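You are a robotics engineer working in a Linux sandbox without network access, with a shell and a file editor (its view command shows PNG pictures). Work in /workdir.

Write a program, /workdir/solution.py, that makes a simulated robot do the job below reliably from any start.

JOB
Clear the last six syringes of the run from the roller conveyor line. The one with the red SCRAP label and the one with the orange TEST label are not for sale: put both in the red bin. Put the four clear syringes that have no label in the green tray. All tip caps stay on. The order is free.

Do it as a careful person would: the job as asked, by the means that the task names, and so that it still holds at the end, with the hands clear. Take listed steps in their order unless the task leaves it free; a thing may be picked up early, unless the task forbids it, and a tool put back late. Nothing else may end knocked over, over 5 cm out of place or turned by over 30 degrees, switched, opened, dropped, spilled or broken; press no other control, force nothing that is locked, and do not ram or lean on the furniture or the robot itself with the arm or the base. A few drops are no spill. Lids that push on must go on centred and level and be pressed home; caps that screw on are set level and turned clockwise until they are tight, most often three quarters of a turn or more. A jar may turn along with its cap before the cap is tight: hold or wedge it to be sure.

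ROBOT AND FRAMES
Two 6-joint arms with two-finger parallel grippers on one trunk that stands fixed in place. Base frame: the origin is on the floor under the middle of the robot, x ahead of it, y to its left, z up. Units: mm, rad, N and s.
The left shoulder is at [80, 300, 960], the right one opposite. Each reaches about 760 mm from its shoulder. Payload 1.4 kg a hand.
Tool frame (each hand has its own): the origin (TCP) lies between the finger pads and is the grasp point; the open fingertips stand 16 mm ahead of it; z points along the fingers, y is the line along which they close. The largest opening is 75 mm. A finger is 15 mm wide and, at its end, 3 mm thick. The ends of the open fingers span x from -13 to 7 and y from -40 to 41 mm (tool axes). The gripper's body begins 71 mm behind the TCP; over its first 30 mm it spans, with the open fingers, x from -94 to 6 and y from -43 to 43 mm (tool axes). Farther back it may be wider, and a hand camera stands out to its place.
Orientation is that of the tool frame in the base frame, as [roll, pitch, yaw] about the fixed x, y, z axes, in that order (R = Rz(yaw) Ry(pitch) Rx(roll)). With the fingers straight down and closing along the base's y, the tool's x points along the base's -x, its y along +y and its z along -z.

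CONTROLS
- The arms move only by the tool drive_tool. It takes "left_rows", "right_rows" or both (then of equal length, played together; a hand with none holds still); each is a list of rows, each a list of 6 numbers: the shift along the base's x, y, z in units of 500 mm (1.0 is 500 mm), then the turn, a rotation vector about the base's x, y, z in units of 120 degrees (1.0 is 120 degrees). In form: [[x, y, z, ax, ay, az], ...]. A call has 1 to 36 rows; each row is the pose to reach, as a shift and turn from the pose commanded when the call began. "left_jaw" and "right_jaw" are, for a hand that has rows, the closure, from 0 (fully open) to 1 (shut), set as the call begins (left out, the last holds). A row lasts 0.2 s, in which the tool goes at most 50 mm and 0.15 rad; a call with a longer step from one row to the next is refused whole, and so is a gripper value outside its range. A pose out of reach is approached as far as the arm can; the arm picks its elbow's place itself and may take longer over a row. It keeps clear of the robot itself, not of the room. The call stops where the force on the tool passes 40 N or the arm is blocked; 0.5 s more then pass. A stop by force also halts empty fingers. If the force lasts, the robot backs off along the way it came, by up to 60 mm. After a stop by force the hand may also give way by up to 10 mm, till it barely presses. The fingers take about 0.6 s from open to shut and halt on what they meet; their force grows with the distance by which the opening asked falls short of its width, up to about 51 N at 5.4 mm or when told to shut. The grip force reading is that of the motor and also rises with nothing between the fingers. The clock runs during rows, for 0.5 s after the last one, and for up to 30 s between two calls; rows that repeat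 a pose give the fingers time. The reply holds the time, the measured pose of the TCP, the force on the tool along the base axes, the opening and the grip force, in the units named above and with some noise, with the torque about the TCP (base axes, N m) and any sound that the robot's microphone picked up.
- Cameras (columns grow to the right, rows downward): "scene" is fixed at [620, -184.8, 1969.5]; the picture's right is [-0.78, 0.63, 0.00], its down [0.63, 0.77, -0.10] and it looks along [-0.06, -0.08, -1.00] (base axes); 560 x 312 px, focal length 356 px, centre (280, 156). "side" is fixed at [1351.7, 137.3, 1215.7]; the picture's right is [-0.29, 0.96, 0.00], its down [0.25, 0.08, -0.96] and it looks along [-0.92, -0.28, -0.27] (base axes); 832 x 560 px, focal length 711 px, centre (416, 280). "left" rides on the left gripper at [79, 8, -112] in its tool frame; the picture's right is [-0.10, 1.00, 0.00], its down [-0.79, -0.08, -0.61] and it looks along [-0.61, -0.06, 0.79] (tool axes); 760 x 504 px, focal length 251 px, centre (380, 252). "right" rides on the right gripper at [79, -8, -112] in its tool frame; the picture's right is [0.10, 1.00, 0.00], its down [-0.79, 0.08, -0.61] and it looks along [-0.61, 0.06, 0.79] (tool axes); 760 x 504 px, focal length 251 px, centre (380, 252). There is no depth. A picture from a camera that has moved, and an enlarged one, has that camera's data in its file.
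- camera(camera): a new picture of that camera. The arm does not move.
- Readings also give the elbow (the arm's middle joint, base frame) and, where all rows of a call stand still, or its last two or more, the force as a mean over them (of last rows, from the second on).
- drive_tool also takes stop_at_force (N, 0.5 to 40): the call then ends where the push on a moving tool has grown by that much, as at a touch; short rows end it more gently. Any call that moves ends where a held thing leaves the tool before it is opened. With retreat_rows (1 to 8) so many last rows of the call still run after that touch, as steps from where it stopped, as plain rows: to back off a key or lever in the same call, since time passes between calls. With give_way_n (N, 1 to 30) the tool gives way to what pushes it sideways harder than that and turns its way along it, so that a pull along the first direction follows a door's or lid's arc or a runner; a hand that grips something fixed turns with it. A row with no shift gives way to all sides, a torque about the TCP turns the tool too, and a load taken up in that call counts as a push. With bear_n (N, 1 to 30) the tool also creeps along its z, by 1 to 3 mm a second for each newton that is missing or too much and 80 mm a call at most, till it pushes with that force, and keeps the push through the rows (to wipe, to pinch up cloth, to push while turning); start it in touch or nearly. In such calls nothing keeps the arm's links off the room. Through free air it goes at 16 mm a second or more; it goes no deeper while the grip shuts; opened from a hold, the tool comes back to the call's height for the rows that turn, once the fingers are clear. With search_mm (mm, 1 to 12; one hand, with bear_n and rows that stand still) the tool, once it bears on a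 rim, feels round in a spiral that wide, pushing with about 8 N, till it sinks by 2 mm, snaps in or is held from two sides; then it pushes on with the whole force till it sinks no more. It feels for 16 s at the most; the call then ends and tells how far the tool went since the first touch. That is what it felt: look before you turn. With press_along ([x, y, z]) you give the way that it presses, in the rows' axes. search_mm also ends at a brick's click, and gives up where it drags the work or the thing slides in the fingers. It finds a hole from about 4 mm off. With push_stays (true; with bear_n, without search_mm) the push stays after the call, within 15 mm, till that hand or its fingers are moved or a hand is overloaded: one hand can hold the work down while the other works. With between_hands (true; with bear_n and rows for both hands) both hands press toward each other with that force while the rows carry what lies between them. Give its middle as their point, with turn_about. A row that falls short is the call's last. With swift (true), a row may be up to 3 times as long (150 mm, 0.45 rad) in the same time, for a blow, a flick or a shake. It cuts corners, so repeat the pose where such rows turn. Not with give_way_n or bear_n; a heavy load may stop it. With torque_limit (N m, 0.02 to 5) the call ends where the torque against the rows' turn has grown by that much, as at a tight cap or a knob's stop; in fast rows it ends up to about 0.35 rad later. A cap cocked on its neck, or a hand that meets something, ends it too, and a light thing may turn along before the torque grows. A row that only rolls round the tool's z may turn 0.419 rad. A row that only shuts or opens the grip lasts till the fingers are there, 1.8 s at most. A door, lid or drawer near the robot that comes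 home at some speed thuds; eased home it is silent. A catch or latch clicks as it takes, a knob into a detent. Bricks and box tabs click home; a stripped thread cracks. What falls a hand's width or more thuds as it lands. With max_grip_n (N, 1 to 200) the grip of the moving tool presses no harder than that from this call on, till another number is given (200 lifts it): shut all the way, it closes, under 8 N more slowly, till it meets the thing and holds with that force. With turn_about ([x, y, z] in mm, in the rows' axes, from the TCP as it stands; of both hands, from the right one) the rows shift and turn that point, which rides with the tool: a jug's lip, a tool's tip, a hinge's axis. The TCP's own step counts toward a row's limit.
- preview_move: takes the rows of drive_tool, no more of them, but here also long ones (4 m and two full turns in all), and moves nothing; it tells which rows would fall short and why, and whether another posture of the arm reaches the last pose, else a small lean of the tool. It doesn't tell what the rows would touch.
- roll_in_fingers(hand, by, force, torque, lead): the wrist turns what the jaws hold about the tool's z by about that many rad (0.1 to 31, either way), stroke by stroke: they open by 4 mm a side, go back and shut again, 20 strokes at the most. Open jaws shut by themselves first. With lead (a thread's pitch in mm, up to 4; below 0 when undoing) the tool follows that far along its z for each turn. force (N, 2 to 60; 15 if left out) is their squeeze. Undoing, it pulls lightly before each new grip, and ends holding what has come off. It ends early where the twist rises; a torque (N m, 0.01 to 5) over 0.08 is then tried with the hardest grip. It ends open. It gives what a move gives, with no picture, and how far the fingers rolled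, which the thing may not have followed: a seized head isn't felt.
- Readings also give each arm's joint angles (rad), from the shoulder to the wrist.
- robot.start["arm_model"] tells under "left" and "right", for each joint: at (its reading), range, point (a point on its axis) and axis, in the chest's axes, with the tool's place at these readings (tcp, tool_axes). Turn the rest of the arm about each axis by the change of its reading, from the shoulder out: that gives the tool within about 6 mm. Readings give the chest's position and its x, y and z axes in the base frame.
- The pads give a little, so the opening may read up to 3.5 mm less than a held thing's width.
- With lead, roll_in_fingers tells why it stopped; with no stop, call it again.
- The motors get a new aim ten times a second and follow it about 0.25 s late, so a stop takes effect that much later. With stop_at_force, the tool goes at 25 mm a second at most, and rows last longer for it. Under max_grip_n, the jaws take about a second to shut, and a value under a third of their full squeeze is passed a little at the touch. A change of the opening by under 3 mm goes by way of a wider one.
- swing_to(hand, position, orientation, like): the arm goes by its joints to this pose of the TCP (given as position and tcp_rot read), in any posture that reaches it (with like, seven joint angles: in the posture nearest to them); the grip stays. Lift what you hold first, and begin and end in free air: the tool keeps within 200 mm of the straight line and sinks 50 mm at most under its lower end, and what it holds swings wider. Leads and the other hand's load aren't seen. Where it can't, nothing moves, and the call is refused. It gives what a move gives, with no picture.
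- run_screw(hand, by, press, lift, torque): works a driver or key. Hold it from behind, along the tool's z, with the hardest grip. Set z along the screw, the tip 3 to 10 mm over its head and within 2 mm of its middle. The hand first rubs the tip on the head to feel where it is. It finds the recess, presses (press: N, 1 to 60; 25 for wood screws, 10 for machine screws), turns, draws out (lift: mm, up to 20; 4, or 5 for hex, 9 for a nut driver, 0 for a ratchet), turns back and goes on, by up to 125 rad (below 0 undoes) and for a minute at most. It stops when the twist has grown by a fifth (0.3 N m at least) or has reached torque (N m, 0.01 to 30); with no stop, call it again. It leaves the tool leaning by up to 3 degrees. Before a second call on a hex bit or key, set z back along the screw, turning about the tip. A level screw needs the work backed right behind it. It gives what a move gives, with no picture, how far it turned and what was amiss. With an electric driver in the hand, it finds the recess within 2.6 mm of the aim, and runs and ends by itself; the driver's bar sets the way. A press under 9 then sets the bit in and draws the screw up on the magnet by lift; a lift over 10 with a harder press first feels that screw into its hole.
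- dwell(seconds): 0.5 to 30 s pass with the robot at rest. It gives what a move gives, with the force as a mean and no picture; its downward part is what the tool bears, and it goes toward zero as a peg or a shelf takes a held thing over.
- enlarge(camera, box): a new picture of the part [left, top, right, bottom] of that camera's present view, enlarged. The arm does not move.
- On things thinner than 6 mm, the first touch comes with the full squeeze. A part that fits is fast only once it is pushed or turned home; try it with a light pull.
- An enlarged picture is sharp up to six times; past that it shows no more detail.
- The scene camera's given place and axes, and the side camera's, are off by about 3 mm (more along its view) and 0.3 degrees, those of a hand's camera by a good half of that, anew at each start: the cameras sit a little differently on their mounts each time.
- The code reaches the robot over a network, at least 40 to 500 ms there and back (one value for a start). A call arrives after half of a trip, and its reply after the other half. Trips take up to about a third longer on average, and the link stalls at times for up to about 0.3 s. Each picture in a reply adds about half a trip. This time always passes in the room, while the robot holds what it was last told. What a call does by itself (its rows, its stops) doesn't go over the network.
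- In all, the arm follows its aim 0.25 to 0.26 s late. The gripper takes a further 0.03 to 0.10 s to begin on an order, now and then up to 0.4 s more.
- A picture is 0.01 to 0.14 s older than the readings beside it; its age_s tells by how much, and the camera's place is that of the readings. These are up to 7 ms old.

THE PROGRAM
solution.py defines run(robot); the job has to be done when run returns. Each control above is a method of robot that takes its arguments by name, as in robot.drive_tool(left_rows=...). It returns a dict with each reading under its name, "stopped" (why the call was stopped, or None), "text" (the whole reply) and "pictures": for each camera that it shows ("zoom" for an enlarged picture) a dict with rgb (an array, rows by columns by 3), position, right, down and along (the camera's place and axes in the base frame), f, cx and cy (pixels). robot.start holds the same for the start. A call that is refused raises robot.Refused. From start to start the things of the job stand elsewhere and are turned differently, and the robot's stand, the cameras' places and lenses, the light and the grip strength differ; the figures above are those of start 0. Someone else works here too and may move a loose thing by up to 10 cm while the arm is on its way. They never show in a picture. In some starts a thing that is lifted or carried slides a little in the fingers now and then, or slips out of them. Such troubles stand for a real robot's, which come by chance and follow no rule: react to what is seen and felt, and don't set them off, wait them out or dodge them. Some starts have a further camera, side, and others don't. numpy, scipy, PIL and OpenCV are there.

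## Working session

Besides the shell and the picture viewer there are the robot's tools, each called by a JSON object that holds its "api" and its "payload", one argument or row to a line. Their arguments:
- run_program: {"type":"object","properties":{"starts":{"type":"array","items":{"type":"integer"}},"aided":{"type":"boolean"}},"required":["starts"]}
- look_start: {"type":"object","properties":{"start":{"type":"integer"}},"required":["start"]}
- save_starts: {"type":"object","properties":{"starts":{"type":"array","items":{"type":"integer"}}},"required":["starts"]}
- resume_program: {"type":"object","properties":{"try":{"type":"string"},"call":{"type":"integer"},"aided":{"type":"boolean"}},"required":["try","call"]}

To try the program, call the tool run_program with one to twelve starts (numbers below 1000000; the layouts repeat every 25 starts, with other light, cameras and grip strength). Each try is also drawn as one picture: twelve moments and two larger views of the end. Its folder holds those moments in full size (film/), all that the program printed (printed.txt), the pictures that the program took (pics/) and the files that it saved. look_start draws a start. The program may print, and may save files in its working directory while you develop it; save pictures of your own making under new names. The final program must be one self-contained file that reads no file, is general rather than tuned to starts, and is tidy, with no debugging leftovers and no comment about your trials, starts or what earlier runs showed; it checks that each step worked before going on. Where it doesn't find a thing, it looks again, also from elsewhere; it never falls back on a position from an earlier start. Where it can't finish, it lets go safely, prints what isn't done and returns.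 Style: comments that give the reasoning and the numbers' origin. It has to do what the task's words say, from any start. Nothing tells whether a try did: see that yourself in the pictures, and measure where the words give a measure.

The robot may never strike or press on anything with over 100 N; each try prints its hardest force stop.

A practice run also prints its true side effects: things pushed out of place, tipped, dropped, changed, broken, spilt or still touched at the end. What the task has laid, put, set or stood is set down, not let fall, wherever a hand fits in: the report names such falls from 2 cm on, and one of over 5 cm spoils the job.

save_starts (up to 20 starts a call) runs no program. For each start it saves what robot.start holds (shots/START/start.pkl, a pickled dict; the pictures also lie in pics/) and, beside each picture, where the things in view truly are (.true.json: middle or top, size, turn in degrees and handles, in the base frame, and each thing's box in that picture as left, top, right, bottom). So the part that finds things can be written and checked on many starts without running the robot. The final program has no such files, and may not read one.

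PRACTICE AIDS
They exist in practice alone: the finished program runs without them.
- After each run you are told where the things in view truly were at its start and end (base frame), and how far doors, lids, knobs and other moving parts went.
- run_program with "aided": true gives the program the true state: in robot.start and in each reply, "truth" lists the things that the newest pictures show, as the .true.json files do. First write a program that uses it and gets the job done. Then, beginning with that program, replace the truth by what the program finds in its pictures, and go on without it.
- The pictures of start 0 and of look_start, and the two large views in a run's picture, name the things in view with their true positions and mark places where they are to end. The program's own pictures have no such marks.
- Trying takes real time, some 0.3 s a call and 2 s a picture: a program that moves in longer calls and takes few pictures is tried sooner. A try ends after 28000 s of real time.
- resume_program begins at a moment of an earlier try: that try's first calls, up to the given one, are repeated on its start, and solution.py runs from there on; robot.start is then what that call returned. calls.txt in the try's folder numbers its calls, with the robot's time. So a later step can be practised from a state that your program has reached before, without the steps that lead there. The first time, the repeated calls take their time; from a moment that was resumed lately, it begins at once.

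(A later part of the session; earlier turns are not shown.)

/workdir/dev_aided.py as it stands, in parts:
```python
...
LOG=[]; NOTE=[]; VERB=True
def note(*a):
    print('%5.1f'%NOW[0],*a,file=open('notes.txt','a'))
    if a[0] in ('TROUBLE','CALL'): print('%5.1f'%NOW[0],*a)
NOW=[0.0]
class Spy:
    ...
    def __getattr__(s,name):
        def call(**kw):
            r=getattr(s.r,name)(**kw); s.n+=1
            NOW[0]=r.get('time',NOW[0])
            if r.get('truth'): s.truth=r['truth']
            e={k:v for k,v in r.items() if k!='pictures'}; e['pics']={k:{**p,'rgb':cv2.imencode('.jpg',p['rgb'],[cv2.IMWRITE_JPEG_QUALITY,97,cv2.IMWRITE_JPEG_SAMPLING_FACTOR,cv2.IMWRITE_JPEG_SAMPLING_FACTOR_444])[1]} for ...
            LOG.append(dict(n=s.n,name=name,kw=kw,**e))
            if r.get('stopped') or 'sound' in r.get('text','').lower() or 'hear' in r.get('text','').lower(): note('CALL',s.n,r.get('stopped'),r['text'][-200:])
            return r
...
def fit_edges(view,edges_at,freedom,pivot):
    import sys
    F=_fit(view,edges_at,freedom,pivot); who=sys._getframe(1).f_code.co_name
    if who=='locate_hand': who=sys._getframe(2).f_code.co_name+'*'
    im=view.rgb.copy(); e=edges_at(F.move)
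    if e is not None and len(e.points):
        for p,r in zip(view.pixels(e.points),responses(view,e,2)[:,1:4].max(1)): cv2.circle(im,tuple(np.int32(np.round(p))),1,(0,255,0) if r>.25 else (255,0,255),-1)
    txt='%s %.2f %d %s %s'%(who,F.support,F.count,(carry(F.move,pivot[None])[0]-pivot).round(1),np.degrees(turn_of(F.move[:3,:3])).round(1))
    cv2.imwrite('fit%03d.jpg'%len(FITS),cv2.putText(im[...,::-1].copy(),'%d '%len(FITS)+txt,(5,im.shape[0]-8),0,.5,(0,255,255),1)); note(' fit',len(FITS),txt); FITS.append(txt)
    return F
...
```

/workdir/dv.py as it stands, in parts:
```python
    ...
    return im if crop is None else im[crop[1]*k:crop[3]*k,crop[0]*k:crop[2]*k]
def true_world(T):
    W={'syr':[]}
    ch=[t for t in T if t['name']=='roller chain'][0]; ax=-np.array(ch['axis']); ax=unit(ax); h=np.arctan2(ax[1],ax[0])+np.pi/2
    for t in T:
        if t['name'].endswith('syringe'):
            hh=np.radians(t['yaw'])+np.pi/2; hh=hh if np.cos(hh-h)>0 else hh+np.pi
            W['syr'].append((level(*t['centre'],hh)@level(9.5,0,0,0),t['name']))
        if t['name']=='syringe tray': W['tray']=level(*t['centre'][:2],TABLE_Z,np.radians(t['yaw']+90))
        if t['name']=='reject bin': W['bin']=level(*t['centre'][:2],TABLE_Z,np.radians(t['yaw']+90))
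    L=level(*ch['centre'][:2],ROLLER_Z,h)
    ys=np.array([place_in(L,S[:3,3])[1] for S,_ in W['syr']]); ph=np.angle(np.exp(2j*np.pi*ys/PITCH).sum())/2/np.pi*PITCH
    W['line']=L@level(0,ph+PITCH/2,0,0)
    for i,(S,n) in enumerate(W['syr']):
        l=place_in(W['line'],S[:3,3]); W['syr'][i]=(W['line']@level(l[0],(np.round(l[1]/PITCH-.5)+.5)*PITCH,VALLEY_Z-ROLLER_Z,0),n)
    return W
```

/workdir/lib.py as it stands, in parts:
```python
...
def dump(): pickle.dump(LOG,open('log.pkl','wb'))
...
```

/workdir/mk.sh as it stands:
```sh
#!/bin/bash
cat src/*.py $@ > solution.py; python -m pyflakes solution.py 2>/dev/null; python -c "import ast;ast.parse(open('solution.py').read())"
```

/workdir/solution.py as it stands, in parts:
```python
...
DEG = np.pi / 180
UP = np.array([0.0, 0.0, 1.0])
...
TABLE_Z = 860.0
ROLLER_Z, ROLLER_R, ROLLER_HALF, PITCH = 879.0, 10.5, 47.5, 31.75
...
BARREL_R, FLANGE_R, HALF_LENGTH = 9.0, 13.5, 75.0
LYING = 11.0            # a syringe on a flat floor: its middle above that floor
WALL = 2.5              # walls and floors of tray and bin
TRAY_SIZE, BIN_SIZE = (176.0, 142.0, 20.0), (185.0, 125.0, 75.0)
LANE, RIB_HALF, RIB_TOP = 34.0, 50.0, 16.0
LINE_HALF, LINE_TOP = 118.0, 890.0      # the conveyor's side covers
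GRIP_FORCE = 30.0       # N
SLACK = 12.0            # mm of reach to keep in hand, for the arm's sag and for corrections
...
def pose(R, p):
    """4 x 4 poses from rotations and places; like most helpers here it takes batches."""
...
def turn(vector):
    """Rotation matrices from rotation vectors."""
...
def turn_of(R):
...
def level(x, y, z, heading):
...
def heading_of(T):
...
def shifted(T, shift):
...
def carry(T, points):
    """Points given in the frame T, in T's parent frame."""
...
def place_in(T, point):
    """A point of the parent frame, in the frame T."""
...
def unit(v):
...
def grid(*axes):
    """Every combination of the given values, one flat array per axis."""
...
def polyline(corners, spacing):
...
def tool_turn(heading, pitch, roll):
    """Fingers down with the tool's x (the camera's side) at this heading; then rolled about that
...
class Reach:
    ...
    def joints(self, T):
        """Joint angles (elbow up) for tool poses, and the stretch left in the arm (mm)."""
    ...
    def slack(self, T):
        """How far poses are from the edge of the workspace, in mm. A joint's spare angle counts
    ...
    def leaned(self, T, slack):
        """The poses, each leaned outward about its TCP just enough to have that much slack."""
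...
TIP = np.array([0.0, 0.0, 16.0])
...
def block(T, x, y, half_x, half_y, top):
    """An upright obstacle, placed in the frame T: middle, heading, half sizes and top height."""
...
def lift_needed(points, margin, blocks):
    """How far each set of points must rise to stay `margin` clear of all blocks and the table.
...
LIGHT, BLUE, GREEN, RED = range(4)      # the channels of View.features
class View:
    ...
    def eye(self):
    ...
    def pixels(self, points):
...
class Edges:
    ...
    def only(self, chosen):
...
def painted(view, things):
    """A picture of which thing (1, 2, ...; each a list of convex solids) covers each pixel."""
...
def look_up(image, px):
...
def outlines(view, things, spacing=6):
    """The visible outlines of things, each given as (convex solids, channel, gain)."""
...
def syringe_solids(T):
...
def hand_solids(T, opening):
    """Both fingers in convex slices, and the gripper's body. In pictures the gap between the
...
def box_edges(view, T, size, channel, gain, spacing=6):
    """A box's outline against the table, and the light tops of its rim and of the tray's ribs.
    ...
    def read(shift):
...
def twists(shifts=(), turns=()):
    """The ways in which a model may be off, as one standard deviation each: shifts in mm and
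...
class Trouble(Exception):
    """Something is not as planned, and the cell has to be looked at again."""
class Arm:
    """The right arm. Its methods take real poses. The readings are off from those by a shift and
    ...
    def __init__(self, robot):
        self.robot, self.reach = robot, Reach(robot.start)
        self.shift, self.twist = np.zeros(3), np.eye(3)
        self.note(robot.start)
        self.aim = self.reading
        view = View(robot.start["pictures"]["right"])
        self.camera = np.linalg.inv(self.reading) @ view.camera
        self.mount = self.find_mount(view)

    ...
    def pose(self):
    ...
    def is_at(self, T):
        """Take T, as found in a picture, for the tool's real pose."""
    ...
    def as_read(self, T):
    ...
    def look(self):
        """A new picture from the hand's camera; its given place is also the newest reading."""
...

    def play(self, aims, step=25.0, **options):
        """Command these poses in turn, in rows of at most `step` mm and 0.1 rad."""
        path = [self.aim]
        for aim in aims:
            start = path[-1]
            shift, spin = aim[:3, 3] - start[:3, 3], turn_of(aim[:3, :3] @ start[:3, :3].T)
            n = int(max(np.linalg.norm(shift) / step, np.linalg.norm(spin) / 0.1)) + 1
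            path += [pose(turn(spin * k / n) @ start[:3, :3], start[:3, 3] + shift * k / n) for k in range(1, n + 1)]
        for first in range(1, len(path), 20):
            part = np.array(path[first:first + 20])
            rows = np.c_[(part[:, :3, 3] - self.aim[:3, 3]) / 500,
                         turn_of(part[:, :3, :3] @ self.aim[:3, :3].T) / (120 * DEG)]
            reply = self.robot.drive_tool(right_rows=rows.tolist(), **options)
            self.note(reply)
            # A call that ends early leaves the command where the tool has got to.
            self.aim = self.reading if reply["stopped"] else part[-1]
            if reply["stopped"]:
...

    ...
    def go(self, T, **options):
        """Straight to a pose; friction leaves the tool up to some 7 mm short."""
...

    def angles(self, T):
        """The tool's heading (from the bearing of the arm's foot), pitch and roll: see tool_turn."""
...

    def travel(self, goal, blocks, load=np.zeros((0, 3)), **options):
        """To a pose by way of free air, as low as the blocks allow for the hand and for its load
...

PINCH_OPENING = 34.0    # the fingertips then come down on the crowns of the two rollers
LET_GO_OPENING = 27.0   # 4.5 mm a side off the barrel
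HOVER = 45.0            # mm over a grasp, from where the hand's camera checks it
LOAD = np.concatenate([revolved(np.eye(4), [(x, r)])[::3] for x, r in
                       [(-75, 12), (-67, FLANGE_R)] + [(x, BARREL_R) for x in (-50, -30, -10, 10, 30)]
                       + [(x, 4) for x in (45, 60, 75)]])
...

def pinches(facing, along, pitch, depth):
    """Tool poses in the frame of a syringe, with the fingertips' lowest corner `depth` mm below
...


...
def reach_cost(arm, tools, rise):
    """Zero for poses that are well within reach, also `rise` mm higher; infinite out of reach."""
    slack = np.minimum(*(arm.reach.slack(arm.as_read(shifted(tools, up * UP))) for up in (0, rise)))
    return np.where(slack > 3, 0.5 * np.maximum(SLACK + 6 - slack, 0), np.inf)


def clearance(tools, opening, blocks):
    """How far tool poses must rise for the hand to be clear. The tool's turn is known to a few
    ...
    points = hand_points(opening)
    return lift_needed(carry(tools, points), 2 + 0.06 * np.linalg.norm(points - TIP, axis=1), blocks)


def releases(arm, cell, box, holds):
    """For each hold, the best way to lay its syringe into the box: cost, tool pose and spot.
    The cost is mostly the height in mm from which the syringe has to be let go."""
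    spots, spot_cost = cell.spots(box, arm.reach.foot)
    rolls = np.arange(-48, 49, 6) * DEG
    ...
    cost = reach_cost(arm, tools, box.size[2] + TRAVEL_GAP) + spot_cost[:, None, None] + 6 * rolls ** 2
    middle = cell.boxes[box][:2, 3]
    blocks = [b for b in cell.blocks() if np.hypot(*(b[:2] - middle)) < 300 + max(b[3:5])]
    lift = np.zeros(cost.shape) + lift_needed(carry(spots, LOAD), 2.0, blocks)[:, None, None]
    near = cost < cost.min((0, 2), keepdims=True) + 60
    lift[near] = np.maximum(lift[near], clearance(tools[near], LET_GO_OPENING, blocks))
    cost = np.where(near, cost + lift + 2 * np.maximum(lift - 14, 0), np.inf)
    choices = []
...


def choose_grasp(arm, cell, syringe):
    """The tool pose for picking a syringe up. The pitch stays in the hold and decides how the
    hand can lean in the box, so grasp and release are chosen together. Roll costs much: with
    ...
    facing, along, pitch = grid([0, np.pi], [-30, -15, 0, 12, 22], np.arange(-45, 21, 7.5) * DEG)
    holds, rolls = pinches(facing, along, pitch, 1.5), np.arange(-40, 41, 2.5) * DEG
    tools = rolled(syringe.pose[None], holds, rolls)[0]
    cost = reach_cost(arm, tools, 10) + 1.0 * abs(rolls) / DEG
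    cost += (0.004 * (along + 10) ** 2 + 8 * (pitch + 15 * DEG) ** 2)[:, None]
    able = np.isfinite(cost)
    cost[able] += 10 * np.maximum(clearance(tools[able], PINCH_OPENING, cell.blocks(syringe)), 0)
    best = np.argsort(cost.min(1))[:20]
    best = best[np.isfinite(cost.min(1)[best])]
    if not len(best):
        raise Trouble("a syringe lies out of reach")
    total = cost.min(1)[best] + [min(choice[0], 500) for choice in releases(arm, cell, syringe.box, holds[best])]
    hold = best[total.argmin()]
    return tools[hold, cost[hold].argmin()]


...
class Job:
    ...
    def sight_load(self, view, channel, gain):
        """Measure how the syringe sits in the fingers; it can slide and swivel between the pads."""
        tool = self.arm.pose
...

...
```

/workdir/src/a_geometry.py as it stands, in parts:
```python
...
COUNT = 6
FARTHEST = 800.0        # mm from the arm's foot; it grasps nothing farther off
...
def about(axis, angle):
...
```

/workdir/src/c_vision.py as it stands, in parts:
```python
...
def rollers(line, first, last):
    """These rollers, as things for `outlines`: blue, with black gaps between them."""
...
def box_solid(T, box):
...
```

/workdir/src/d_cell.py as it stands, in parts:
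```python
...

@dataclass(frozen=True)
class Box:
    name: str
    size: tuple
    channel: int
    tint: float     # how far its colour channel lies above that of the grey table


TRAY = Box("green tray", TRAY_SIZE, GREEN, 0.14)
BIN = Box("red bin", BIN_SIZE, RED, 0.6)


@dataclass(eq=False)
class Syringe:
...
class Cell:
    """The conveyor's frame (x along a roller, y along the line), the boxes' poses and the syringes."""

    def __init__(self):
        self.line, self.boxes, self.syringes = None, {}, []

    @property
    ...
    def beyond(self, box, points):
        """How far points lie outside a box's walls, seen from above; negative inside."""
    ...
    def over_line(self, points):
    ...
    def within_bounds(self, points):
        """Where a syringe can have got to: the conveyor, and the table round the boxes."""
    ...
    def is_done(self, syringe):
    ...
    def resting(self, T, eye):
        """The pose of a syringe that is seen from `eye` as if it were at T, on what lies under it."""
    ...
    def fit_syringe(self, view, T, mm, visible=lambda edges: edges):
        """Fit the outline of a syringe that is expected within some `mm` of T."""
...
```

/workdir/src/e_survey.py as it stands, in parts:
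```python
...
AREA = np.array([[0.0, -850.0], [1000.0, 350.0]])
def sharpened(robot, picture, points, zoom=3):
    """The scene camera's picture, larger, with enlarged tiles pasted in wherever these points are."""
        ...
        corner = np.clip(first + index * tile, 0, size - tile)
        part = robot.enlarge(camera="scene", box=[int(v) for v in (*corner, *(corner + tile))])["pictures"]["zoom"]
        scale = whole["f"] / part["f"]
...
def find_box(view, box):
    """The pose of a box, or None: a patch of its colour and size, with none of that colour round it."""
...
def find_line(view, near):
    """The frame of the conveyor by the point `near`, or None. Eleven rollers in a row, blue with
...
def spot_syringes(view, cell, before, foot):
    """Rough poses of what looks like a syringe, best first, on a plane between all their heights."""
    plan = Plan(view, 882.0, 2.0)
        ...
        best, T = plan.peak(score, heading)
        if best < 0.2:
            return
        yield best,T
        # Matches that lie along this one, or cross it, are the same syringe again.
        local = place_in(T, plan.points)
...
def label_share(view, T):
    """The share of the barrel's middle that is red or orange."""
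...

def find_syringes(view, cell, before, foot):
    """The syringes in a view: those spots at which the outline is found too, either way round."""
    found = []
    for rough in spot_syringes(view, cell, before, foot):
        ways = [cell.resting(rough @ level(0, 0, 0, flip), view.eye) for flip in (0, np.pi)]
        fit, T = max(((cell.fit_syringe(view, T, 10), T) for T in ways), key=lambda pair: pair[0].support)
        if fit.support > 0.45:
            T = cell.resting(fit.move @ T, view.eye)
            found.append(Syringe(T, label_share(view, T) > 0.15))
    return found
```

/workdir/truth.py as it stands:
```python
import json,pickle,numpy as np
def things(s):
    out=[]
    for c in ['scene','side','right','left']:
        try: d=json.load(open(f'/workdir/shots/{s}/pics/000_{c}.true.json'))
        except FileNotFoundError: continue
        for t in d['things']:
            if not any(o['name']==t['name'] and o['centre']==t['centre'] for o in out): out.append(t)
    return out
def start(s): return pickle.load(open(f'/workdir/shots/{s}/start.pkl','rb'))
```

```bash
cd /workdir; python - <<'E'
def sub(f,a,b,n=1):
    s=open(f).read(); assert s.count(a)>=1,(f,a); open(f,'w').write(s.replace(a,b) if n==0 else s.replace(a,b,n))
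S='src/e_survey.py'
sub(S,"        yield best,T\n","        yield best, T\n")
sub(S,"        if best < 0.2:","        if best < 0.27:")
sub(S,'''Rough poses of what looks like a syringe, best first,''','''Scores and rough poses of what looks like a syringe,''')
s=open(S).read()
s=s[:s.index('def find_syringes')]+'''def find_syringes(view, cell, before, foot):
    """The spots at which a syringe's outline is found too, whichever way round fits better.
    Glints on the rollers and the edges of the rails pass one of the two tests, but not both."""
    for score, rough in spot_syringes(view, cell, before, foot):
        ways = [cell.resting(rough @ level(0, 0, 0, flip), view.eye) for flip in (0, np.pi)]
        fit, T = max(((cell.fit_syringe(view, T, 10), T) for T in ways), key=lambda pair: pair[0].support)
        note("spot", T[:3, 3].round(), round(heading_of(T) / DEG), "%.2f %.2f L%.2f" % (score, fit.support, label_share(view, fit.move @ T)))
        if score * fit.support > 0.24:
            T = cell.resting(fit.move @ T, view.eye)
            yield Syringe(T, label_share(view, T) > 0.15)
'''
open(S,'w').write(s)

m=open('old/d_motion.py').read()
a=m.index('    def play('); b=m.index('    def angles(')
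m=m[:a]+'''    def play(self, aims, step=25.0, wait=0, **options):
        """Command these poses in turn, then stay for `wait` rows. A row takes at most `step` mm and
        0.1 rad. Near full stretch a small move whips the elbow round and the hand swings far off
        its readings, so rows are shortened there, as the inverse root of the stretch left."""
        path = [self.aim]
        for aim in self.reach.leaned(np.array(aims), 2.5):
            start = path[-1]
            shift, spin = aim[:3, 3] - start[:3, 3], turn_of(aim[:3, :3] @ start[:3, :3].T)
            parts = np.linspace(0, 1, int(max(4 * np.linalg.norm(shift), 1000 * np.linalg.norm(spin))) + 2)[1:, None]
            path += list(pose(turn(parts * spin) @ start[:3, :3], start[:3, 3] + parts * shift))
        path = np.array(path)
        effort = np.max([np.linalg.norm(np.diff(path[:, :3, 3], axis=0), axis=1) / step,
                         np.linalg.norm(np.diff(path[:, :3, :3], axis=0), axis=(1, 2)) / np.sqrt(2) / 0.1,
                         50 * abs(np.diff(np.maximum(self.reach.joints(path)[1], 3) ** -0.5))], 0).cumsum()
        marks = np.linspace(0, effort[-1], int(effort[-1]) + 2)[1:-1]
        path = path[[*np.searchsorted(effort, marks) + 1] + [-1] * (1 + wait)]
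        for part in np.array_split(path, len(path) // 36 + 1):
            rows = np.c_[(part[:, :3, 3] - self.aim[:3, 3]) / 500,
                         turn_of(part[:, :3, :3] @ self.aim[:3, :3].T) / (120 * DEG)]
            reply = self.robot.drive_tool(right_rows=rows.tolist(), **options)
            self.note(reply)
            # A call that ends early or falls short leaves the command where the tool has got to.
            self.aim = self.reading if reply["stopped"] or "out of reach" in reply["text"] else part[-1]
            if reply["stopped"]:
                raise Trouble(f"a move was stopped ({reply['stopped']})")

    def grip(self, opening):
        self.play([self.aim], wait=4, right_jaw=float(np.clip(1 - opening / 75, 0, 1)), max_grip_n=GRIP_FORCE)

    def creep(self, T):
        """Straight to a pose, with the command kept as far ahead of the tool as it is now. Friction
        leaves the tool up to 7 mm short; while the joints go on turning the same way it stays the
        same, so the second such step in one direction ends within about 1.5 mm."""
        goal = self.as_read(T)
        self.play([pose(goal[:3, :3] @ self.reading[:3, :3].T @ self.aim[:3, :3],
                        goal[:3, 3] + self.aim[:3, 3] - self.reading[:3, 3])], step=10.0, wait=1)

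    def rise(self, height):
        """Straight up from where the tool is, leaning no more than its reach demands."""
        self.play(self.reach.leaned(shifted(self.reading, np.outer(np.linspace(0, height, 6)[2:], UP)), 6), step=12.0)

'''+m[b:]
m=m.replace('''        self.shift, self.twist = np.zeros(3), np.eye(3)
''','''        self.shift, self.twist = np.zeros(3), np.eye(3)
''')
open('src/f_motion.py','w').write(m)

p=open('old/e_plan.py').read()
a=p.index('@dataclass(eq=False)'); b=p.index('def pinches(')
p=p[:a]+'''def spots_in(cell, box, foot):
    """Poses in which a syringe may be laid into a box, and what each costs. The side away from
    the arm's foot is filled first, so that the leaning hand need not reach over the others."""
    T = cell.boxes[box]
    if box is TRAY:
        x, y, heading = grid([0], np.array([-1.5, -0.5, 0.5, 1.5]) * LANE, [0, np.pi])
    else:
        x, y, heading, flip = grid([-8, 0, 8], np.arange(-40, 41, 8), np.arange(-30, 31, 7.5) * DEG, [0, np.pi])
        heading = heading + flip
    spots = level(x, y, WALL + LYING, heading)
    room = np.array(box.size[:2]) / 2 - WALL - abs(carry(spots, LOAD)[..., :2]).max(1)
    spots, room = T @ spots[room.min(1) > 3], room[room.min(1) > 3]
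    cost = -0.03 * np.linalg.norm(spots[:, :3, 3] - foot, axis=1)
    for other in cell.syringes:
        cost += 30 * (np.linalg.norm(spots[:, :2, 3] - other.pose[:2, 3], axis=1) < 0.6 * LANE)
    if box is BIN:
        cost += 0.5 * np.maximum(11 - room, 0).sum(1) + 10 * abs(np.sin(heading_of(spots) - heading_of(T)))
    return spots, cost - cost.min()


'''+p[b:]
p=p.replace('''PINCH_OPENING = 34.0    # the fingertips then come down on the crowns of the two rollers
LET_GO_OPENING''','''@dataclass(frozen=True)
class Pinch:
    opening: float      # on the way down
    depth: float        # of the fingertips below the barrel's axis
    press: float        # how far beyond that they are commanded


# In a valley the fingertips can get no lower than the crowns of the two rollers, so they are set
# down on these. Elsewhere they stop half way to the floor, and fit between the tray's ribs.
IN_VALLEY, ON_FLAT = Pinch(34.0, 1.5, 7.0), Pinch(25.0, 5.0, 0.0)
LET_GO_OPENING''')
p=p.replace('''    return np.where(slack > 3, 0.5 * np.maximum(SLACK + 6 - slack, 0), np.inf)''',
'''    return np.where(slack > 4, 0.5 * np.maximum(SLACK + 6 - slack, 0) + 40 / np.maximum(slack, 4), np.inf)''')
p=p.replace('Zero for poses that are well','Small for poses that are well')
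p=p.replace('''def releases(arm, cell, box, holds):''','''def releases(arm, cell, box, holds, near=None):''')
p=p.replace('''The cost is mostly the height in mm from which the syringe has to be let go."""
    spots, spot_cost = cell.spots(box, arm.reach.foot)''','''The cost is mostly the height in mm from which the syringe has to be let go; if the hand is
    already there, the way from its pose `near` counts too."""
    spots, spot_cost = spots_in(cell, box, arm.reach.foot)''')
p=p.replace('''    middle = cell.boxes[box][:2, 3]
''','''    if near is not None:
        cost += 0.05 * np.linalg.norm(tools[..., :2, 3] - near[:2, 3], axis=-1)
        cost += 4 * np.linalg.norm(tools[..., :3, :3] - near[:3, :3], axis=(-2, -1))
    middle = cell.boxes[box][:2, 3]
''')
p=p.replace('''    near = cost < cost.min((0, 2), keepdims=True) + 60
    lift[near] = np.maximum(lift[near], clearance(tools[near], LET_GO_OPENING, blocks))
    cost = np.where(near, cost + lift + 2 * np.maximum(lift - 14, 0), np.inf)''','''    # Only the promising poses are worth the test of the whole hand.
    fair = cost + lift < (cost + lift).min((0, 2), keepdims=True) + 45
    lift[fair] = np.maximum(lift[fair], clearance(tools[fair], LET_GO_OPENING, blocks))
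    cost = np.where(fair, cost + lift + 2 * np.maximum(lift - 14, 0), np.inf)''')
p=p.replace('def choose_grasp(arm, cell, syringe):','def choose_grasp(arm, cell, syringe, pinch):')
p=p.replace('"""The tool pose for picking a syringe up. The pitch','"""The tool pose for picking a syringe up, in its frame. The pitch')
p=p.replace('pinches(facing, along, pitch, 1.5)','pinches(facing, along, pitch, pinch.depth)')
p=p.replace('reach_cost(arm, tools, 10)','reach_cost(arm, tools, 20)')
p=p.replace('''    cost[able] += 10 * np.maximum(clearance(tools[able], PINCH_OPENING, cell.blocks(syringe)), 0)
''','''    hindered = np.maximum(clearance(tools[able], pinch.opening, cell.blocks(syringe)), 0)
    cost[able] += np.where(hindered < 12, 10 * hindered, np.inf)
''')
p=p.replace('raise Trouble("a syringe lies out of reach")','raise Trouble("the fingers cannot get at a syringe")')
p=p.replace('return tools[hold, cost[hold].argmin()]','return np.linalg.inv(syringe.pose) @ tools[hold, cost[hold].argmin()]')
p=p.replace('''    return lift_needed(carry(tools, points), 2 + 0.06 * np.linalg.norm(points - TIP, axis=1), blocks)''',
'''    margin = 0.06 * np.linalg.norm(points - TIP, axis=1) + np.where(points[:, 2] > 5, -0.5, 2.0)
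    return np.concatenate([lift_needed(carry(part, points), margin, blocks)
                           for part in np.array_split(tools, len(tools) // 2000 + 1)])''')
open('src/g_plan.py','w').write(p)
E
cat > src/h_job.py <<'E'


# ---------------------------------------------------------------- the job

LINE = "conveyor"
# Places from the arm's foot at which the folded arm hides nothing of the work from above.
PARKS = ([180, 100], [150, 190])


class Job:
    def __init__(self, robot):
        self.robot, self.arm, self.cell = robot, Arm(robot), Cell()
        self.held = None        # the syringe in the fingers; its pose is where it was picked up
        self.hold = None        # the tool's pose in the frame of that syringe
        self.errors = {}        # the hand's error as last measured at the conveyor and at each box
        self.before = None      # the first view of the whole cell, and the things that it showed
        self.tries = []         # the places at which a syringe was reached for

    # ---- looking at the whole cell

    def folded(self, offset, z, pitch):
        place = np.append(self.arm.reach.foot[:2] + offset, z)
        return pose(tool_turn(self.arm.reach.bearing(place), pitch, 0), place)

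    def scene_view(self):
        x, y = grid(*(np.arange(low, high, 40) for low, high in AREA.T))
        points = np.c_[x, y, np.full(len(x), LINE_TOP)]
        points = points[np.linalg.norm(points - self.arm.reach.foot, axis=1) < FARTHEST + HALF_LENGTH]
        if self.cell.complete:
            points = points[self.cell.within_bounds(points)]
        return sharpened(self.robot, self.robot.camera(camera="scene")["pictures"]["scene"], points)

    def overviews(self, known):
        """Views of the cell, each from elsewhere, with the earlier view to compare it with."""
        arm = self.arm
        if self.held:
            # A syringe waits low over the place it came from, in case it slips.
            self.carry_to(shifted(self.held.pose @ self.hold, HOVER * UP), known)
            yield self.scene_view(), None
            return
        for offset in PARKS:
            arm.travel(self.folded(offset, 1020, -20 * DEG), known.blocks())
            yield self.scene_view(), self.before
        for bearing in np.array([25, -15, -55]) * DEG:
            arm.travel(self.folded(330 * np.array([np.cos(bearing), np.sin(bearing)]), 1080, -10 * DEG), [], right_jaw=0.0)
            view = arm.look()
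            if self.cell.complete:
                self.locate_hand(view, lambda move: self.landmark_edges(view, LINE, move, 12), 7, 3)
            yield view, None

    def survey(self):
        """Find the boxes and the syringes anew, and look from elsewhere while any is missing."""
        known, foot = self.cell, self.arm.reach.foot
        cell = Cell(known.line)
        for view, before in self.overviews(known):
            for box in (TRAY, BIN):
                T = None if box in cell.boxes else find_box(view, box)
                if T is not None:
                    cell.boxes[box] = T
            if cell.line is None and TRAY in cell.boxes:
                cell.line = find_line(view, (cell.boxes[TRAY][:3, 3] + foot) / 2)
            if not cell.complete:
                continue
            self.cell = cell
            for syringe in find_syringes(view, cell, before, foot):
                is_held = self.held and cell.over_line(syringe.pose[:3, 3])
                if len(cell.syringes) < COUNT and not is_held and not any(map(syringe.coincides, cell.syringes)):
                    cell.syringes.append(syringe)
            self.before = self.before or (view, [box_solid(T, box) for box, T in cell.boxes.items()]
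                                          + [solid for s in cell.syringes for solid in syringe_solids(s.pose)])
            note("survey", len(cell.syringes), [(*T[:2, 3].round().tolist(), round(heading_of(T) / DEG)) for T in cell.boxes.values()])
            if len(cell.syringes) == COUNT:
                break
        if not cell.complete:
            raise Trouble("the conveyor, the tray or the bin was not found")

    # ---- looking with the hand's camera

    def load(self):
        return carry(np.linalg.inv(self.hold), LOAD) if self.held else np.zeros((0, 3))

    def visible_in(self, view, with_load=True):
        """A filter that drops the edges which the hand or its load may cover."""
        solids = hand_solids(self.arm.pose, self.arm.width)
        if with_load and self.held:
            solids += syringe_solids(self.arm.pose @ np.linalg.inv(self.hold))
        covered = cv2.dilate(painted(view, [solids]), np.ones((7, 7)))
        return lambda edges: edges and edges.only(look_up(covered, view.pixels(edges.points)) == 0)

    def landmark_edges(self, view, landmark, move, spread=4):
        """The edges of a box, or of the rollers by the hand and of the syringes between them."""
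        cell, tool = self.cell, self.arm.pose[:3, 3]
        if landmark is not LINE:
            return box_edges(view, move @ cell.boxes[landmark], landmark)
        middle = round(place_in(cell.line, tool)[1] / PITCH)
        near = [s for s in cell.syringes if cell.in_valley(s.pose)
                and abs(place_in(cell.line, s.pose[:3, 3])[1] / PITCH - middle) < spread + 1]
        return outlines(view, rollers(move @ cell.line, middle - spread, middle + spread)
                        + [(syringe_solids(move @ s.pose), LIGHT, 4.0) for s in near])

    def locate_hand(self, view, edges_at, mm, degrees):
        """Correct the hand's pose by things whose places are known; tells whether they were found."""
        visible = self.visible_in(view)
        freedom = twists(mm * np.eye(3), degrees * DEG * np.eye(3))
        fit = fit_edges(view, lambda move: visible(edges_at(move)), freedom, self.arm.pose[:3, 3])
        if fit.support < 0.55:
            return False
        self.arm.is_at(np.linalg.inv(fit.move) @ self.arm.pose)
        self.arm.place(view)
        return True

    def sight(self, landmark, rough=False, needed=True):
        """Find the hand by the conveyor or a box. After a long move it may be off by some 7 mm
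        and 3 degrees, after a short one by a third of that."""
        view = self.arm.look()
        if self.locate_hand(view, lambda move: self.landmark_edges(view, landmark, move), *((7, 3) if rough else (2.5, 1))):
            self.errors[landmark] = self.arm.shift, self.arm.twist
        elif needed:
            raise Trouble(f"the {getattr(landmark, 'name', landmark)} does not look as expected")
        return view

    def expect_error_of(self, landmark):
        self.arm.shift, self.arm.twist = self.errors.get(landmark, (self.arm.shift, self.arm.twist))

    def sight_syringe(self, view, syringe, mm):
        fit = self.cell.fit_syringe(view, syringe.pose, mm, self.visible_in(view))
        if fit.support < 0.55:
            raise Trouble("a syringe is not where it was")
        syringe.pose = fit.move @ syringe.pose

    def sight_load(self, view):
        """Measure how the syringe sits in the fingers; it can slide and swivel between the pads."""
        self.check_grip()
        tool, visible = self.arm.pose, self.visible_in(view, with_load=False)
        T = tool @ np.linalg.inv(self.hold)
        contrast = (LIGHT, 4.0) if self.cell.over_line(T[:3, 3]) else self.cell.contrast(T)
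        freedom = twists([5 * T[:3, 0], 1.5 * T[:3, 2], 0.7 * tool[:3, 1]], [4 * DEG * tool[:3, 1], DEG * T[:3, 2]])
        fit = fit_edges(view, lambda move: visible(outlines(view, [(syringe_solids(move @ T), *contrast)], 3)),
                        freedom, carry(tool, TIP[None])[0])
        if fit.support > 0.5:
            self.hold = np.linalg.inv(fit.move @ T) @ tool

    # ---- moving a syringe

    def has_barrel(self):
        """The barrel is 18 mm thick and the pads give a little; cap and flange read otherwise."""
        return 13 < self.arm.width < 19.5

    def check_grip(self):
        if not self.has_barrel():
            raise Trouble("the barrel is not between the fingers")

    def pick(self, syringe):
        arm, cell = self.arm, self.cell
        place = syringe.pose[:3, 3]
        landmark = LINE if cell.over_line(place) else min(cell.boxes, key=lambda box: cell.beyond(box, place))
        in_valley = cell.in_valley(syringe.pose)
        pinch = IN_VALLEY if in_valley else ON_FLAT

        def over(height):
            return shifted(syringe.pose @ grasp, height * UP)

        self.expect_error_of(landmark)
        grasp = choose_grasp(arm, cell, syringe, pinch)
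        arm.travel(over(HOVER), cell.blocks(), right_jaw=1 - pinch.opening / 75)
        view = self.sight(landmark, rough=True, needed=in_valley)
        self.sight_syringe(view, syringe, 8)
        note("label", syringe.labelled, round(label_share(view, syringe.pose), 2))
        if arm.reach.slack(arm.as_read(over(20))) < 4:
            grasp = choose_grasp(arm, cell, syringe, pinch)
        note("grasp", (arm.angles(over(0)) / DEG).round(), grasp[0, 3].round(), arm.reach.slack(arm.as_read(over(0))).round())
        arm.play([arm.as_read(over(28))])
        # The fingertips pass the barrel with 3 to 8 mm to spare, so they must be within 3 mm.
        for height in (20, 16, 13):
            arm.creep(over(height))
            self.sight_syringe(self.sight(landmark, needed=in_valley), syringe, 3)
            if abs(place_in(over(height), arm.pose[:3, 3])[1]) < 3:
                break
        arm.creep(over(9))
        arm.creep(over(-pinch.press))
        note("pressed", (arm.pose[:3, 3] - over(0)[:3, 3]).round(1))
        arm.grip(0)
        note("shut", arm.width, (arm.pose[:3, 3] - over(0)[:3, 3]).round(1))
        self.check_grip()
        # The pads centre the barrel and turn it square to them.
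        local = np.linalg.inv(arm.pose) @ syringe.pose
        x = unit(local[:3, 0] * [1, 0, 1])
        y = np.array([0, -np.sign(x[0]), 0])
        self.held, self.hold = syringe, np.linalg.inv(pose(np.c_[x, y, np.cross(x, y)], local[:3, 3] * [1, 0, 1]))
        cell.syringes.remove(syringe)
        arm.rise(HOVER)
        self.sight_load(arm.look())

    def carry_to(self, goal, cell):
        """Carry the syringe along the conveyor and over the table, not across the gap to the floor.
        The hand stays higher than the bin near the boxes, since these may have been moved."""
        arm = self.arm
        blocks = cell.blocks() + [block(T, 0, 0, 200, 200, TABLE_Z + box.size[2]) for box, T in cell.boxes.items()]
        ends = [place for place in (arm.pose[:3, 3], goal[:3, 3]) if cell.over_line(place)]
        if len(ends) == 1:
            across, _, height = place_in(cell.line, ends[0])
            corner = carry(cell.line, np.array([[across, place_in(cell.line, cell.boxes[TRAY][:3, 3])[1], height]]))[0]
            way = polyline([ends[0], corner], 10)
            way = way[np.linalg.norm((way - arm.reach.foot)[:, :2], axis=1) < 580]
            if len(way) > 3:
                on_line = arm.pose if cell.over_line(arm.pose[:3, 3]) else goal
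                arm.travel(pose(on_line[:3, :3], way[-1]), cell.blocks(), self.load())
        arm.travel(goal, blocks, self.load())
        self.check_grip()

    def set_down(self, release):
        """Lower the syringe in steps that beat the friction, let go and draw the hand out."""
        arm = self.arm
        top = arm.pose[2, 3] - release[2, 3]
        for height in np.append(np.linspace(top, 8, int(top / 25) + 2)[1:], 0):
            arm.creep(shifted(release, height * UP))
        note("down", (arm.pose[:3, 3] - release[:3, 3]).round(1))
        self.check_grip()
        arm.grip(LET_GO_OPENING)
        self.held = None
        arm.rise(top + 10)

    def put(self):
        arm, cell, box = self.arm, self.cell, self.held.box

        def plan(near=None):
            (cost, release, spot), = releases(arm, cell, box, self.hold[None], near)
            note("release", round(min(cost, 999)), ((release @ np.linalg.inv(self.hold))[:3, 3] - spot[:3, 3]).round(1), (arm.angles(release) / DEG).round(), arm.reach.slack(arm.as_read(release)).round())
            if not np.isfinite(cost):
                raise Trouble(f"the {box.name} is out of reach")
            return release

        self.expect_error_of(box)
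        release = plan()
        self.carry_to(release, cell)
        for rough in (True, False, False):
            self.sight_load(self.sight(box, rough))
            release = plan(release)
            if not rough and np.linalg.norm(release[:2, 3] - arm.pose[:2, 3]) < 12:
                break
            arm.travel(shifted(release, 20 * UP), cell.blocks(), self.load())
        self.set_down(release)

    def lay_back(self):
        """Return the syringe to the place it came from."""
        release = shifted(self.held.pose @ self.hold, 2 * UP)
        self.expect_error_of(LINE)
        self.carry_to(shifted(release, HOVER * UP), self.cell)
        self.sight(LINE, rough=True, needed=False)
        self.set_down(release)

    def back_off(self):
        """After a trouble: keep a syringe that is still held well, let go of anything else, and rise."""
        if not (self.held and self.has_barrel()):
            self.held = None
            self.arm.grip(max(self.arm.width + 8, LET_GO_OPENING))
        self.arm.rise(np.clip(TABLE_Z + BIN_SIZE[2] + HOVER - self.arm.pose[2, 3], 10, None))

    # ---- the whole

    def next_syringe(self):
        """The misplaced syringe to take next, or None. Those by the tray go first, so that none is
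        carried over another; one that has been missed waits, and is left after four tries."""
        def tried(syringe):
            return sum(np.linalg.norm(syringe.pose[:3, 3] - place) < 15 for place in self.tries)

        cell = self.cell
        left = [s for s in cell.syringes if not cell.is_done(s) and tried(s) < 4]
        return min(left, key=lambda s: 1000 * (tried(s) // 2) + cell.beyond(TRAY, s.pose[:3, 3]), default=None)

    def step(self):
        """Look at the cell and move one syringe; tells whether there was any to move."""
        self.survey()
        if not self.held:
            syringe = self.next_syringe()
            if syringe is None:
                return False
            self.tries.append(syringe.pose[:3, 3])
            note("---", syringe.pose[:3, 3].round(), syringe.labelled)
            self.pick(syringe)
        self.put()
        return True

    def work(self):
        troubles = 0        # in a row
        for _ in range(5 * COUNT):
            try:
                if troubles:
                    self.back_off()
                if troubles >= 3 and self.held:
                    self.lay_back()
                if troubles >= 10 or not self.step():
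                    break
                troubles = 0
            except (Trouble, self.robot.Refused) as trouble:
                print(f"Looking again, since {trouble}.")
                note("TROUBLE", trouble)
                troubles += 1

    def report(self):
        for box, wanted in ((TRAY, 4), (BIN, 2)):
            there = sum(s.box is box and self.cell.is_done(s) for s in self.cell.syringes)
            print(f"{'Done' if there == wanted else 'NOT DONE'}: {there} of {wanted} syringes seen in the {box.name}.")


def run(robot):
    job = Job(robot)
    job.work()
    job.report()
E
python - <<'E'
def sub(f,a,b,n=1):
    s=open(f).read(); assert s.count(a)>=1,(f,a); open(f,'w').write(s.replace(a,b) if n==0 else s.replace(a,b,n))
sub('/workdir/src/d_cell.py','''    def __init__(self):
        self.line, self.boxes, self.syringes = None, {}, []''','''    def __init__(self, line=None):
        self.line, self.boxes, self.syringes = line, {}, []''')
s=open('/workdir/dev_aided.py').read()
s=s[:s.index('def true_world')]+'''_run=run
def run(robot):
    robot=Spy(robot)
    try: _run(robot)
    finally: pickle.dump(dict(start={k:v for k,v in robot.start.items()},log=LOG),open('log.pkl','wb'))
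'''
s=s.replace("if a[0] in ('TROUBLE','CALL')","if a[0] in ('CALL',)")
s=s.replace("if who=='locate_hand': who=sys._getframe(2).f_code.co_name+'*'","if who in('locate_hand','fit_syringe'): who=sys._getframe(2).f_code.co_name+'*'\n    if view.rgb.shape[1]>1000 or who.startswith('<gen'):\n        if not who.startswith('<gen'): note(' fit -',who,'%.2f %.2f'%(F.support,F.weakest))\n        return F")
s=s.replace("'%s %.2f %d %s %s'%(who,F.support,F.count,","'%s %.2f %.2f %s %s'%(who,F.support,F.weakest,")
s=s.replace("cv2.IMWRITE_JPEG_QUALITY,97","cv2.IMWRITE_JPEG_QUALITY,95")
open('/workdir/dev.py','w').write(s)
E
echo "def note(*a): pass" >> dv.py; ./mk.sh dev.py; wc -l solution.py; cat t_plan.py
```

```text
1335 solution.py
from dv import *
class R: pass
for s in map(int,sys.argv[1:] or range(25)):
    r=R(); r.start=TR.start(s); arm=Arm(r); W=true_world(TR.things(s)); c=Cell(); c.line=W['line']; c.boxes={TRAY:W['tray'],BIN:W['bin']}
    c.syringes=[Syringe(S,n!='syringe') for S,n in W['syr']]; out=[]; t=time.time()
    for y in sorted(c.syringes,key=lambda y:-y.pose[0,3]):
        try: T=choose_grasp(arm,c,y)
        except Trouble: out.append('UNREACH'); continue
        H=np.linalg.inv(y.pose)@T; a=arm.angles(T); c.syringes.remove(y)
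        H0=pose(about(0,-a[2]*np.sign(H[0,0])),np.zeros(3))@H
        cost,TT,sp=releases(arm,c,y.box,H0[None])[0]; b=arm.angles(TT)
        drop=(TT@np.linalg.inv(H0))[2,3]-sp[2,3]
        out.append('%s p%3.0f r%3.0f a%3.0f>r%3.0f d%2.0f'%('B' if y.labelled else 'T',a[1]/DEG,a[2]/DEG,(H@[0,0,16,1])[0],b[2]/DEG,drop)+('!' if not np.isfinite(cost) else ''))
        y.pose=sp; c.syringes.append(y)
    print('%2d'%s,' | '.join(out),'%.0fs'%(time.time()-t))
```

```bash
cd /workdir; cat > t_plan.py <<'E'
from dv import *
class R: pass
for s in map(int,sys.argv[1:] or range(25)):
    r=R(); r.start=TR.start(s); arm=Arm(r); W=true_world(TR.things(s)); c=Cell(); c.line=W['line']; c.boxes={TRAY:W['tray'],BIN:W['bin']}
    c.syringes=[Syringe(S,n!='syringe') for S,n in W['syr']]; out=[]; t=time.time()
    for y in sorted(c.syringes,key=lambda y:-y.pose[0,3]):
        try: H=choose_grasp(arm,c,y,IN_VALLEY)
        except Trouble: out.append('UNREACH'); continue
        T=y.pose@H; a=arm.angles(T); c.syringes.remove(y)
        H0=pose(about(0,-a[2]*np.sign(H[0,0])),np.zeros(3))@H
        cost,TT,sp=releases(arm,c,y.box,H0[None])[0]; b=arm.angles(TT)
        drop=(TT@np.linalg.inv(H0))[2,3]-sp[2,3]
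        out.append('%s p%3.0f r%3.0f a%3.0f s%2.0f>r%3.0f d%2.0f s%2.0f'%('B' if y.labelled else 'T',a[1]/DEG,a[2]/DEG,(H@[0,0,16,1])[0],min(99,arm.reach.slack(T)),b[2]/DEG,drop,min(99,arm.reach.slack(TT)))+('!' if not np.isfinite(cost) else ''))
        y.pose=sp; c.syringes.append(y)
    print('%2d'%s,'|'.join(out),'%.0fs'%(time.time()-t))
E
python t_plan.py 0 13 1 2 4 7 14 23; wc -l src/*
```

```text
 0 T p-45 r-35 a 18 s28>r 24 d 8 s36|B p-45 r-18 a 18 s29>r  0 d 4 s64|T p-45 r -3 a 18 s30>r 24 d 8 s37|T p-45 r -0 a 18 s66>r  0 d 5 s29|T p-45 r -0 a 18 s99>r-12 d 8 s29|B p-45 r -0 a -4 s99>r 18 d 9 s59 1s
13 T p-45 r-35 a 18 s28>r  6 d 4 s67|B p-45 r-25 a -4 s34>r 36 d14 s54|T p-45 r -3 a 18 s30>r  0 d 5 s41|T p-45 r -0 a -4 s50>r 18 d 8 s38|T p-45 r -0 a -4 s86>r 24 d 8 s34|B p-22 r -0 a  6 s32>r 30 d17 s47 2s
 1 T p-38 r -2 a-20 s32>r 18 d 7 s38|B p-45 r -0 a -4 s99>r -6 d 4 s73|T p-22 r -0 a-21 s92>r 30 d 9 s45|T p-15 r -0 a-21 s90>r-24 d 8 s53|T p-15 r -0 a-21 s99>r 36 d12 s41|B p-37 r -0 a -5 s97>r 18 d 4 s50 1s
 2 T p-37 r -0 a-20 s67>r  0 d 5 s78|B p-37 r -0 a-20 s99>r-12 d 4 s82|T p-30 r -0 a -5 s99>r  0 d 5 s63|T p-30 r -0 a-20 s99>r  0 d 5 s51|T p-30 r -0 a-20 s99>r  0 d 5 s51|B p-37 r -0 a-20 s87>r -6 d 4 s85 2s
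 4 T p-45 r -0 a-19 s38>r  0 d 5 s62|B p-45 r -0 a -4 s99>r-30 d24 s28|T p-37 r -0 a -5 s99>r  0 d 5 s57|T p-37 r -0 a-20 s99>r  0 d 5 s55|T p-37 r -0 a-20 s99>r -6 d 4 s70|B p-37 r -0 a -5 s97>r-36 d37 s33 1s
 7 T p-37 r -0 a-20 s67>r  0 d 5 s78|B p-37 r -0 a-20 s99>r -6 d 4 s87|T p-30 r -0 a -5 s99>r  0 d 5 s63|T p-30 r -0 a-20 s99>r  0 d 5 s51|T p-30 r -0 a-20 s99>r  0 d 5 s51|B p-37 r -0 a-20 s87>r  6 d 4 s85 2s
14 T p-45 r -0 a-19 s38>r  0 d 5 s80|B p-37 r -0 a -5 s84>r 30 d 4 s53|T p-37 r -0 a-20 s99>r  0 d 5 s57|T p-37 r -0 a-20 s99>r  0 d 5 s65|T p-37 r -0 a-20 s99>r  0 d 5 s69|B p -8 r -0 a-21 s90>r-24 d15 s41 2s
23 T p-45 r-10 a -4 s33>r-12 d 6 s52|B p-45 r -0 a-19 s52>r 36 d14 s35|T p-22 r -0 a-21 s55>r-30 d 9 s61|T p-22 r -0 a -6 s97>r-30 d 9 s36|T p-22 r -0 a-21 s99>r-42 d13 s46|B p-37 r -0 a -5 s99>r 36 d29 s32 1s
  103 src/a_geometry.py
  116 src/b_arm.py
  258 src/c_vision.py
  112 src/d_cell.py
  162 src/e_survey.py
  123 src/f_motion.py
  113 src/g_plan.py
  309 src/h_job.py
 1296 total
```

```bash
cd /workdir; sed -i 's|+ 1.0 \* abs(rolls) / DEG|+ 2.5 * abs(rolls) / DEG|' src/g_plan.py; python t_plan.py 0 13 23; ./mk.sh dev.py
```

```text
 0 T p-45 r-30 a 18 s15>r 24 d 8 s36|B p-45 r-13 a 18 s15>r  0 d 4 s64|T p-45 r -0 a 18 s24>r 24 d 8 s37|T p-45 r -0 a 18 s66>r  0 d 5 s29|T p-45 r -0 a 18 s99>r-12 d 8 s29|B p-45 r -0 a -4 s99>r 18 d 9 s59 1s
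13 T p-45 r-30 a 18 s15>r  6 d 4 s67|B p-45 r-18 a -4 s14>r 36 d14 s54|T p-45 r -0 a 18 s24>r  0 d 5 s41|T p-45 r -0 a -4 s50>r 18 d 8 s38|T p-45 r -0 a -4 s86>r 24 d 8 s34|B p-22 r -0 a  6 s32>r 30 d17 s47 1s
23 T p-45 r -8 a -4 s23>r-12 d 6 s52|B p-45 r -0 a-19 s52>r 36 d14 s35|T p-22 r -0 a-21 s55>r-30 d 9 s61|T p-22 r -0 a -6 s97>r-30 d 9 s36|T p-22 r -0 a-21 s99>r-42 d13 s46|B p-37 r -0 a -5 s99>r 36 d29 s32 1s
```

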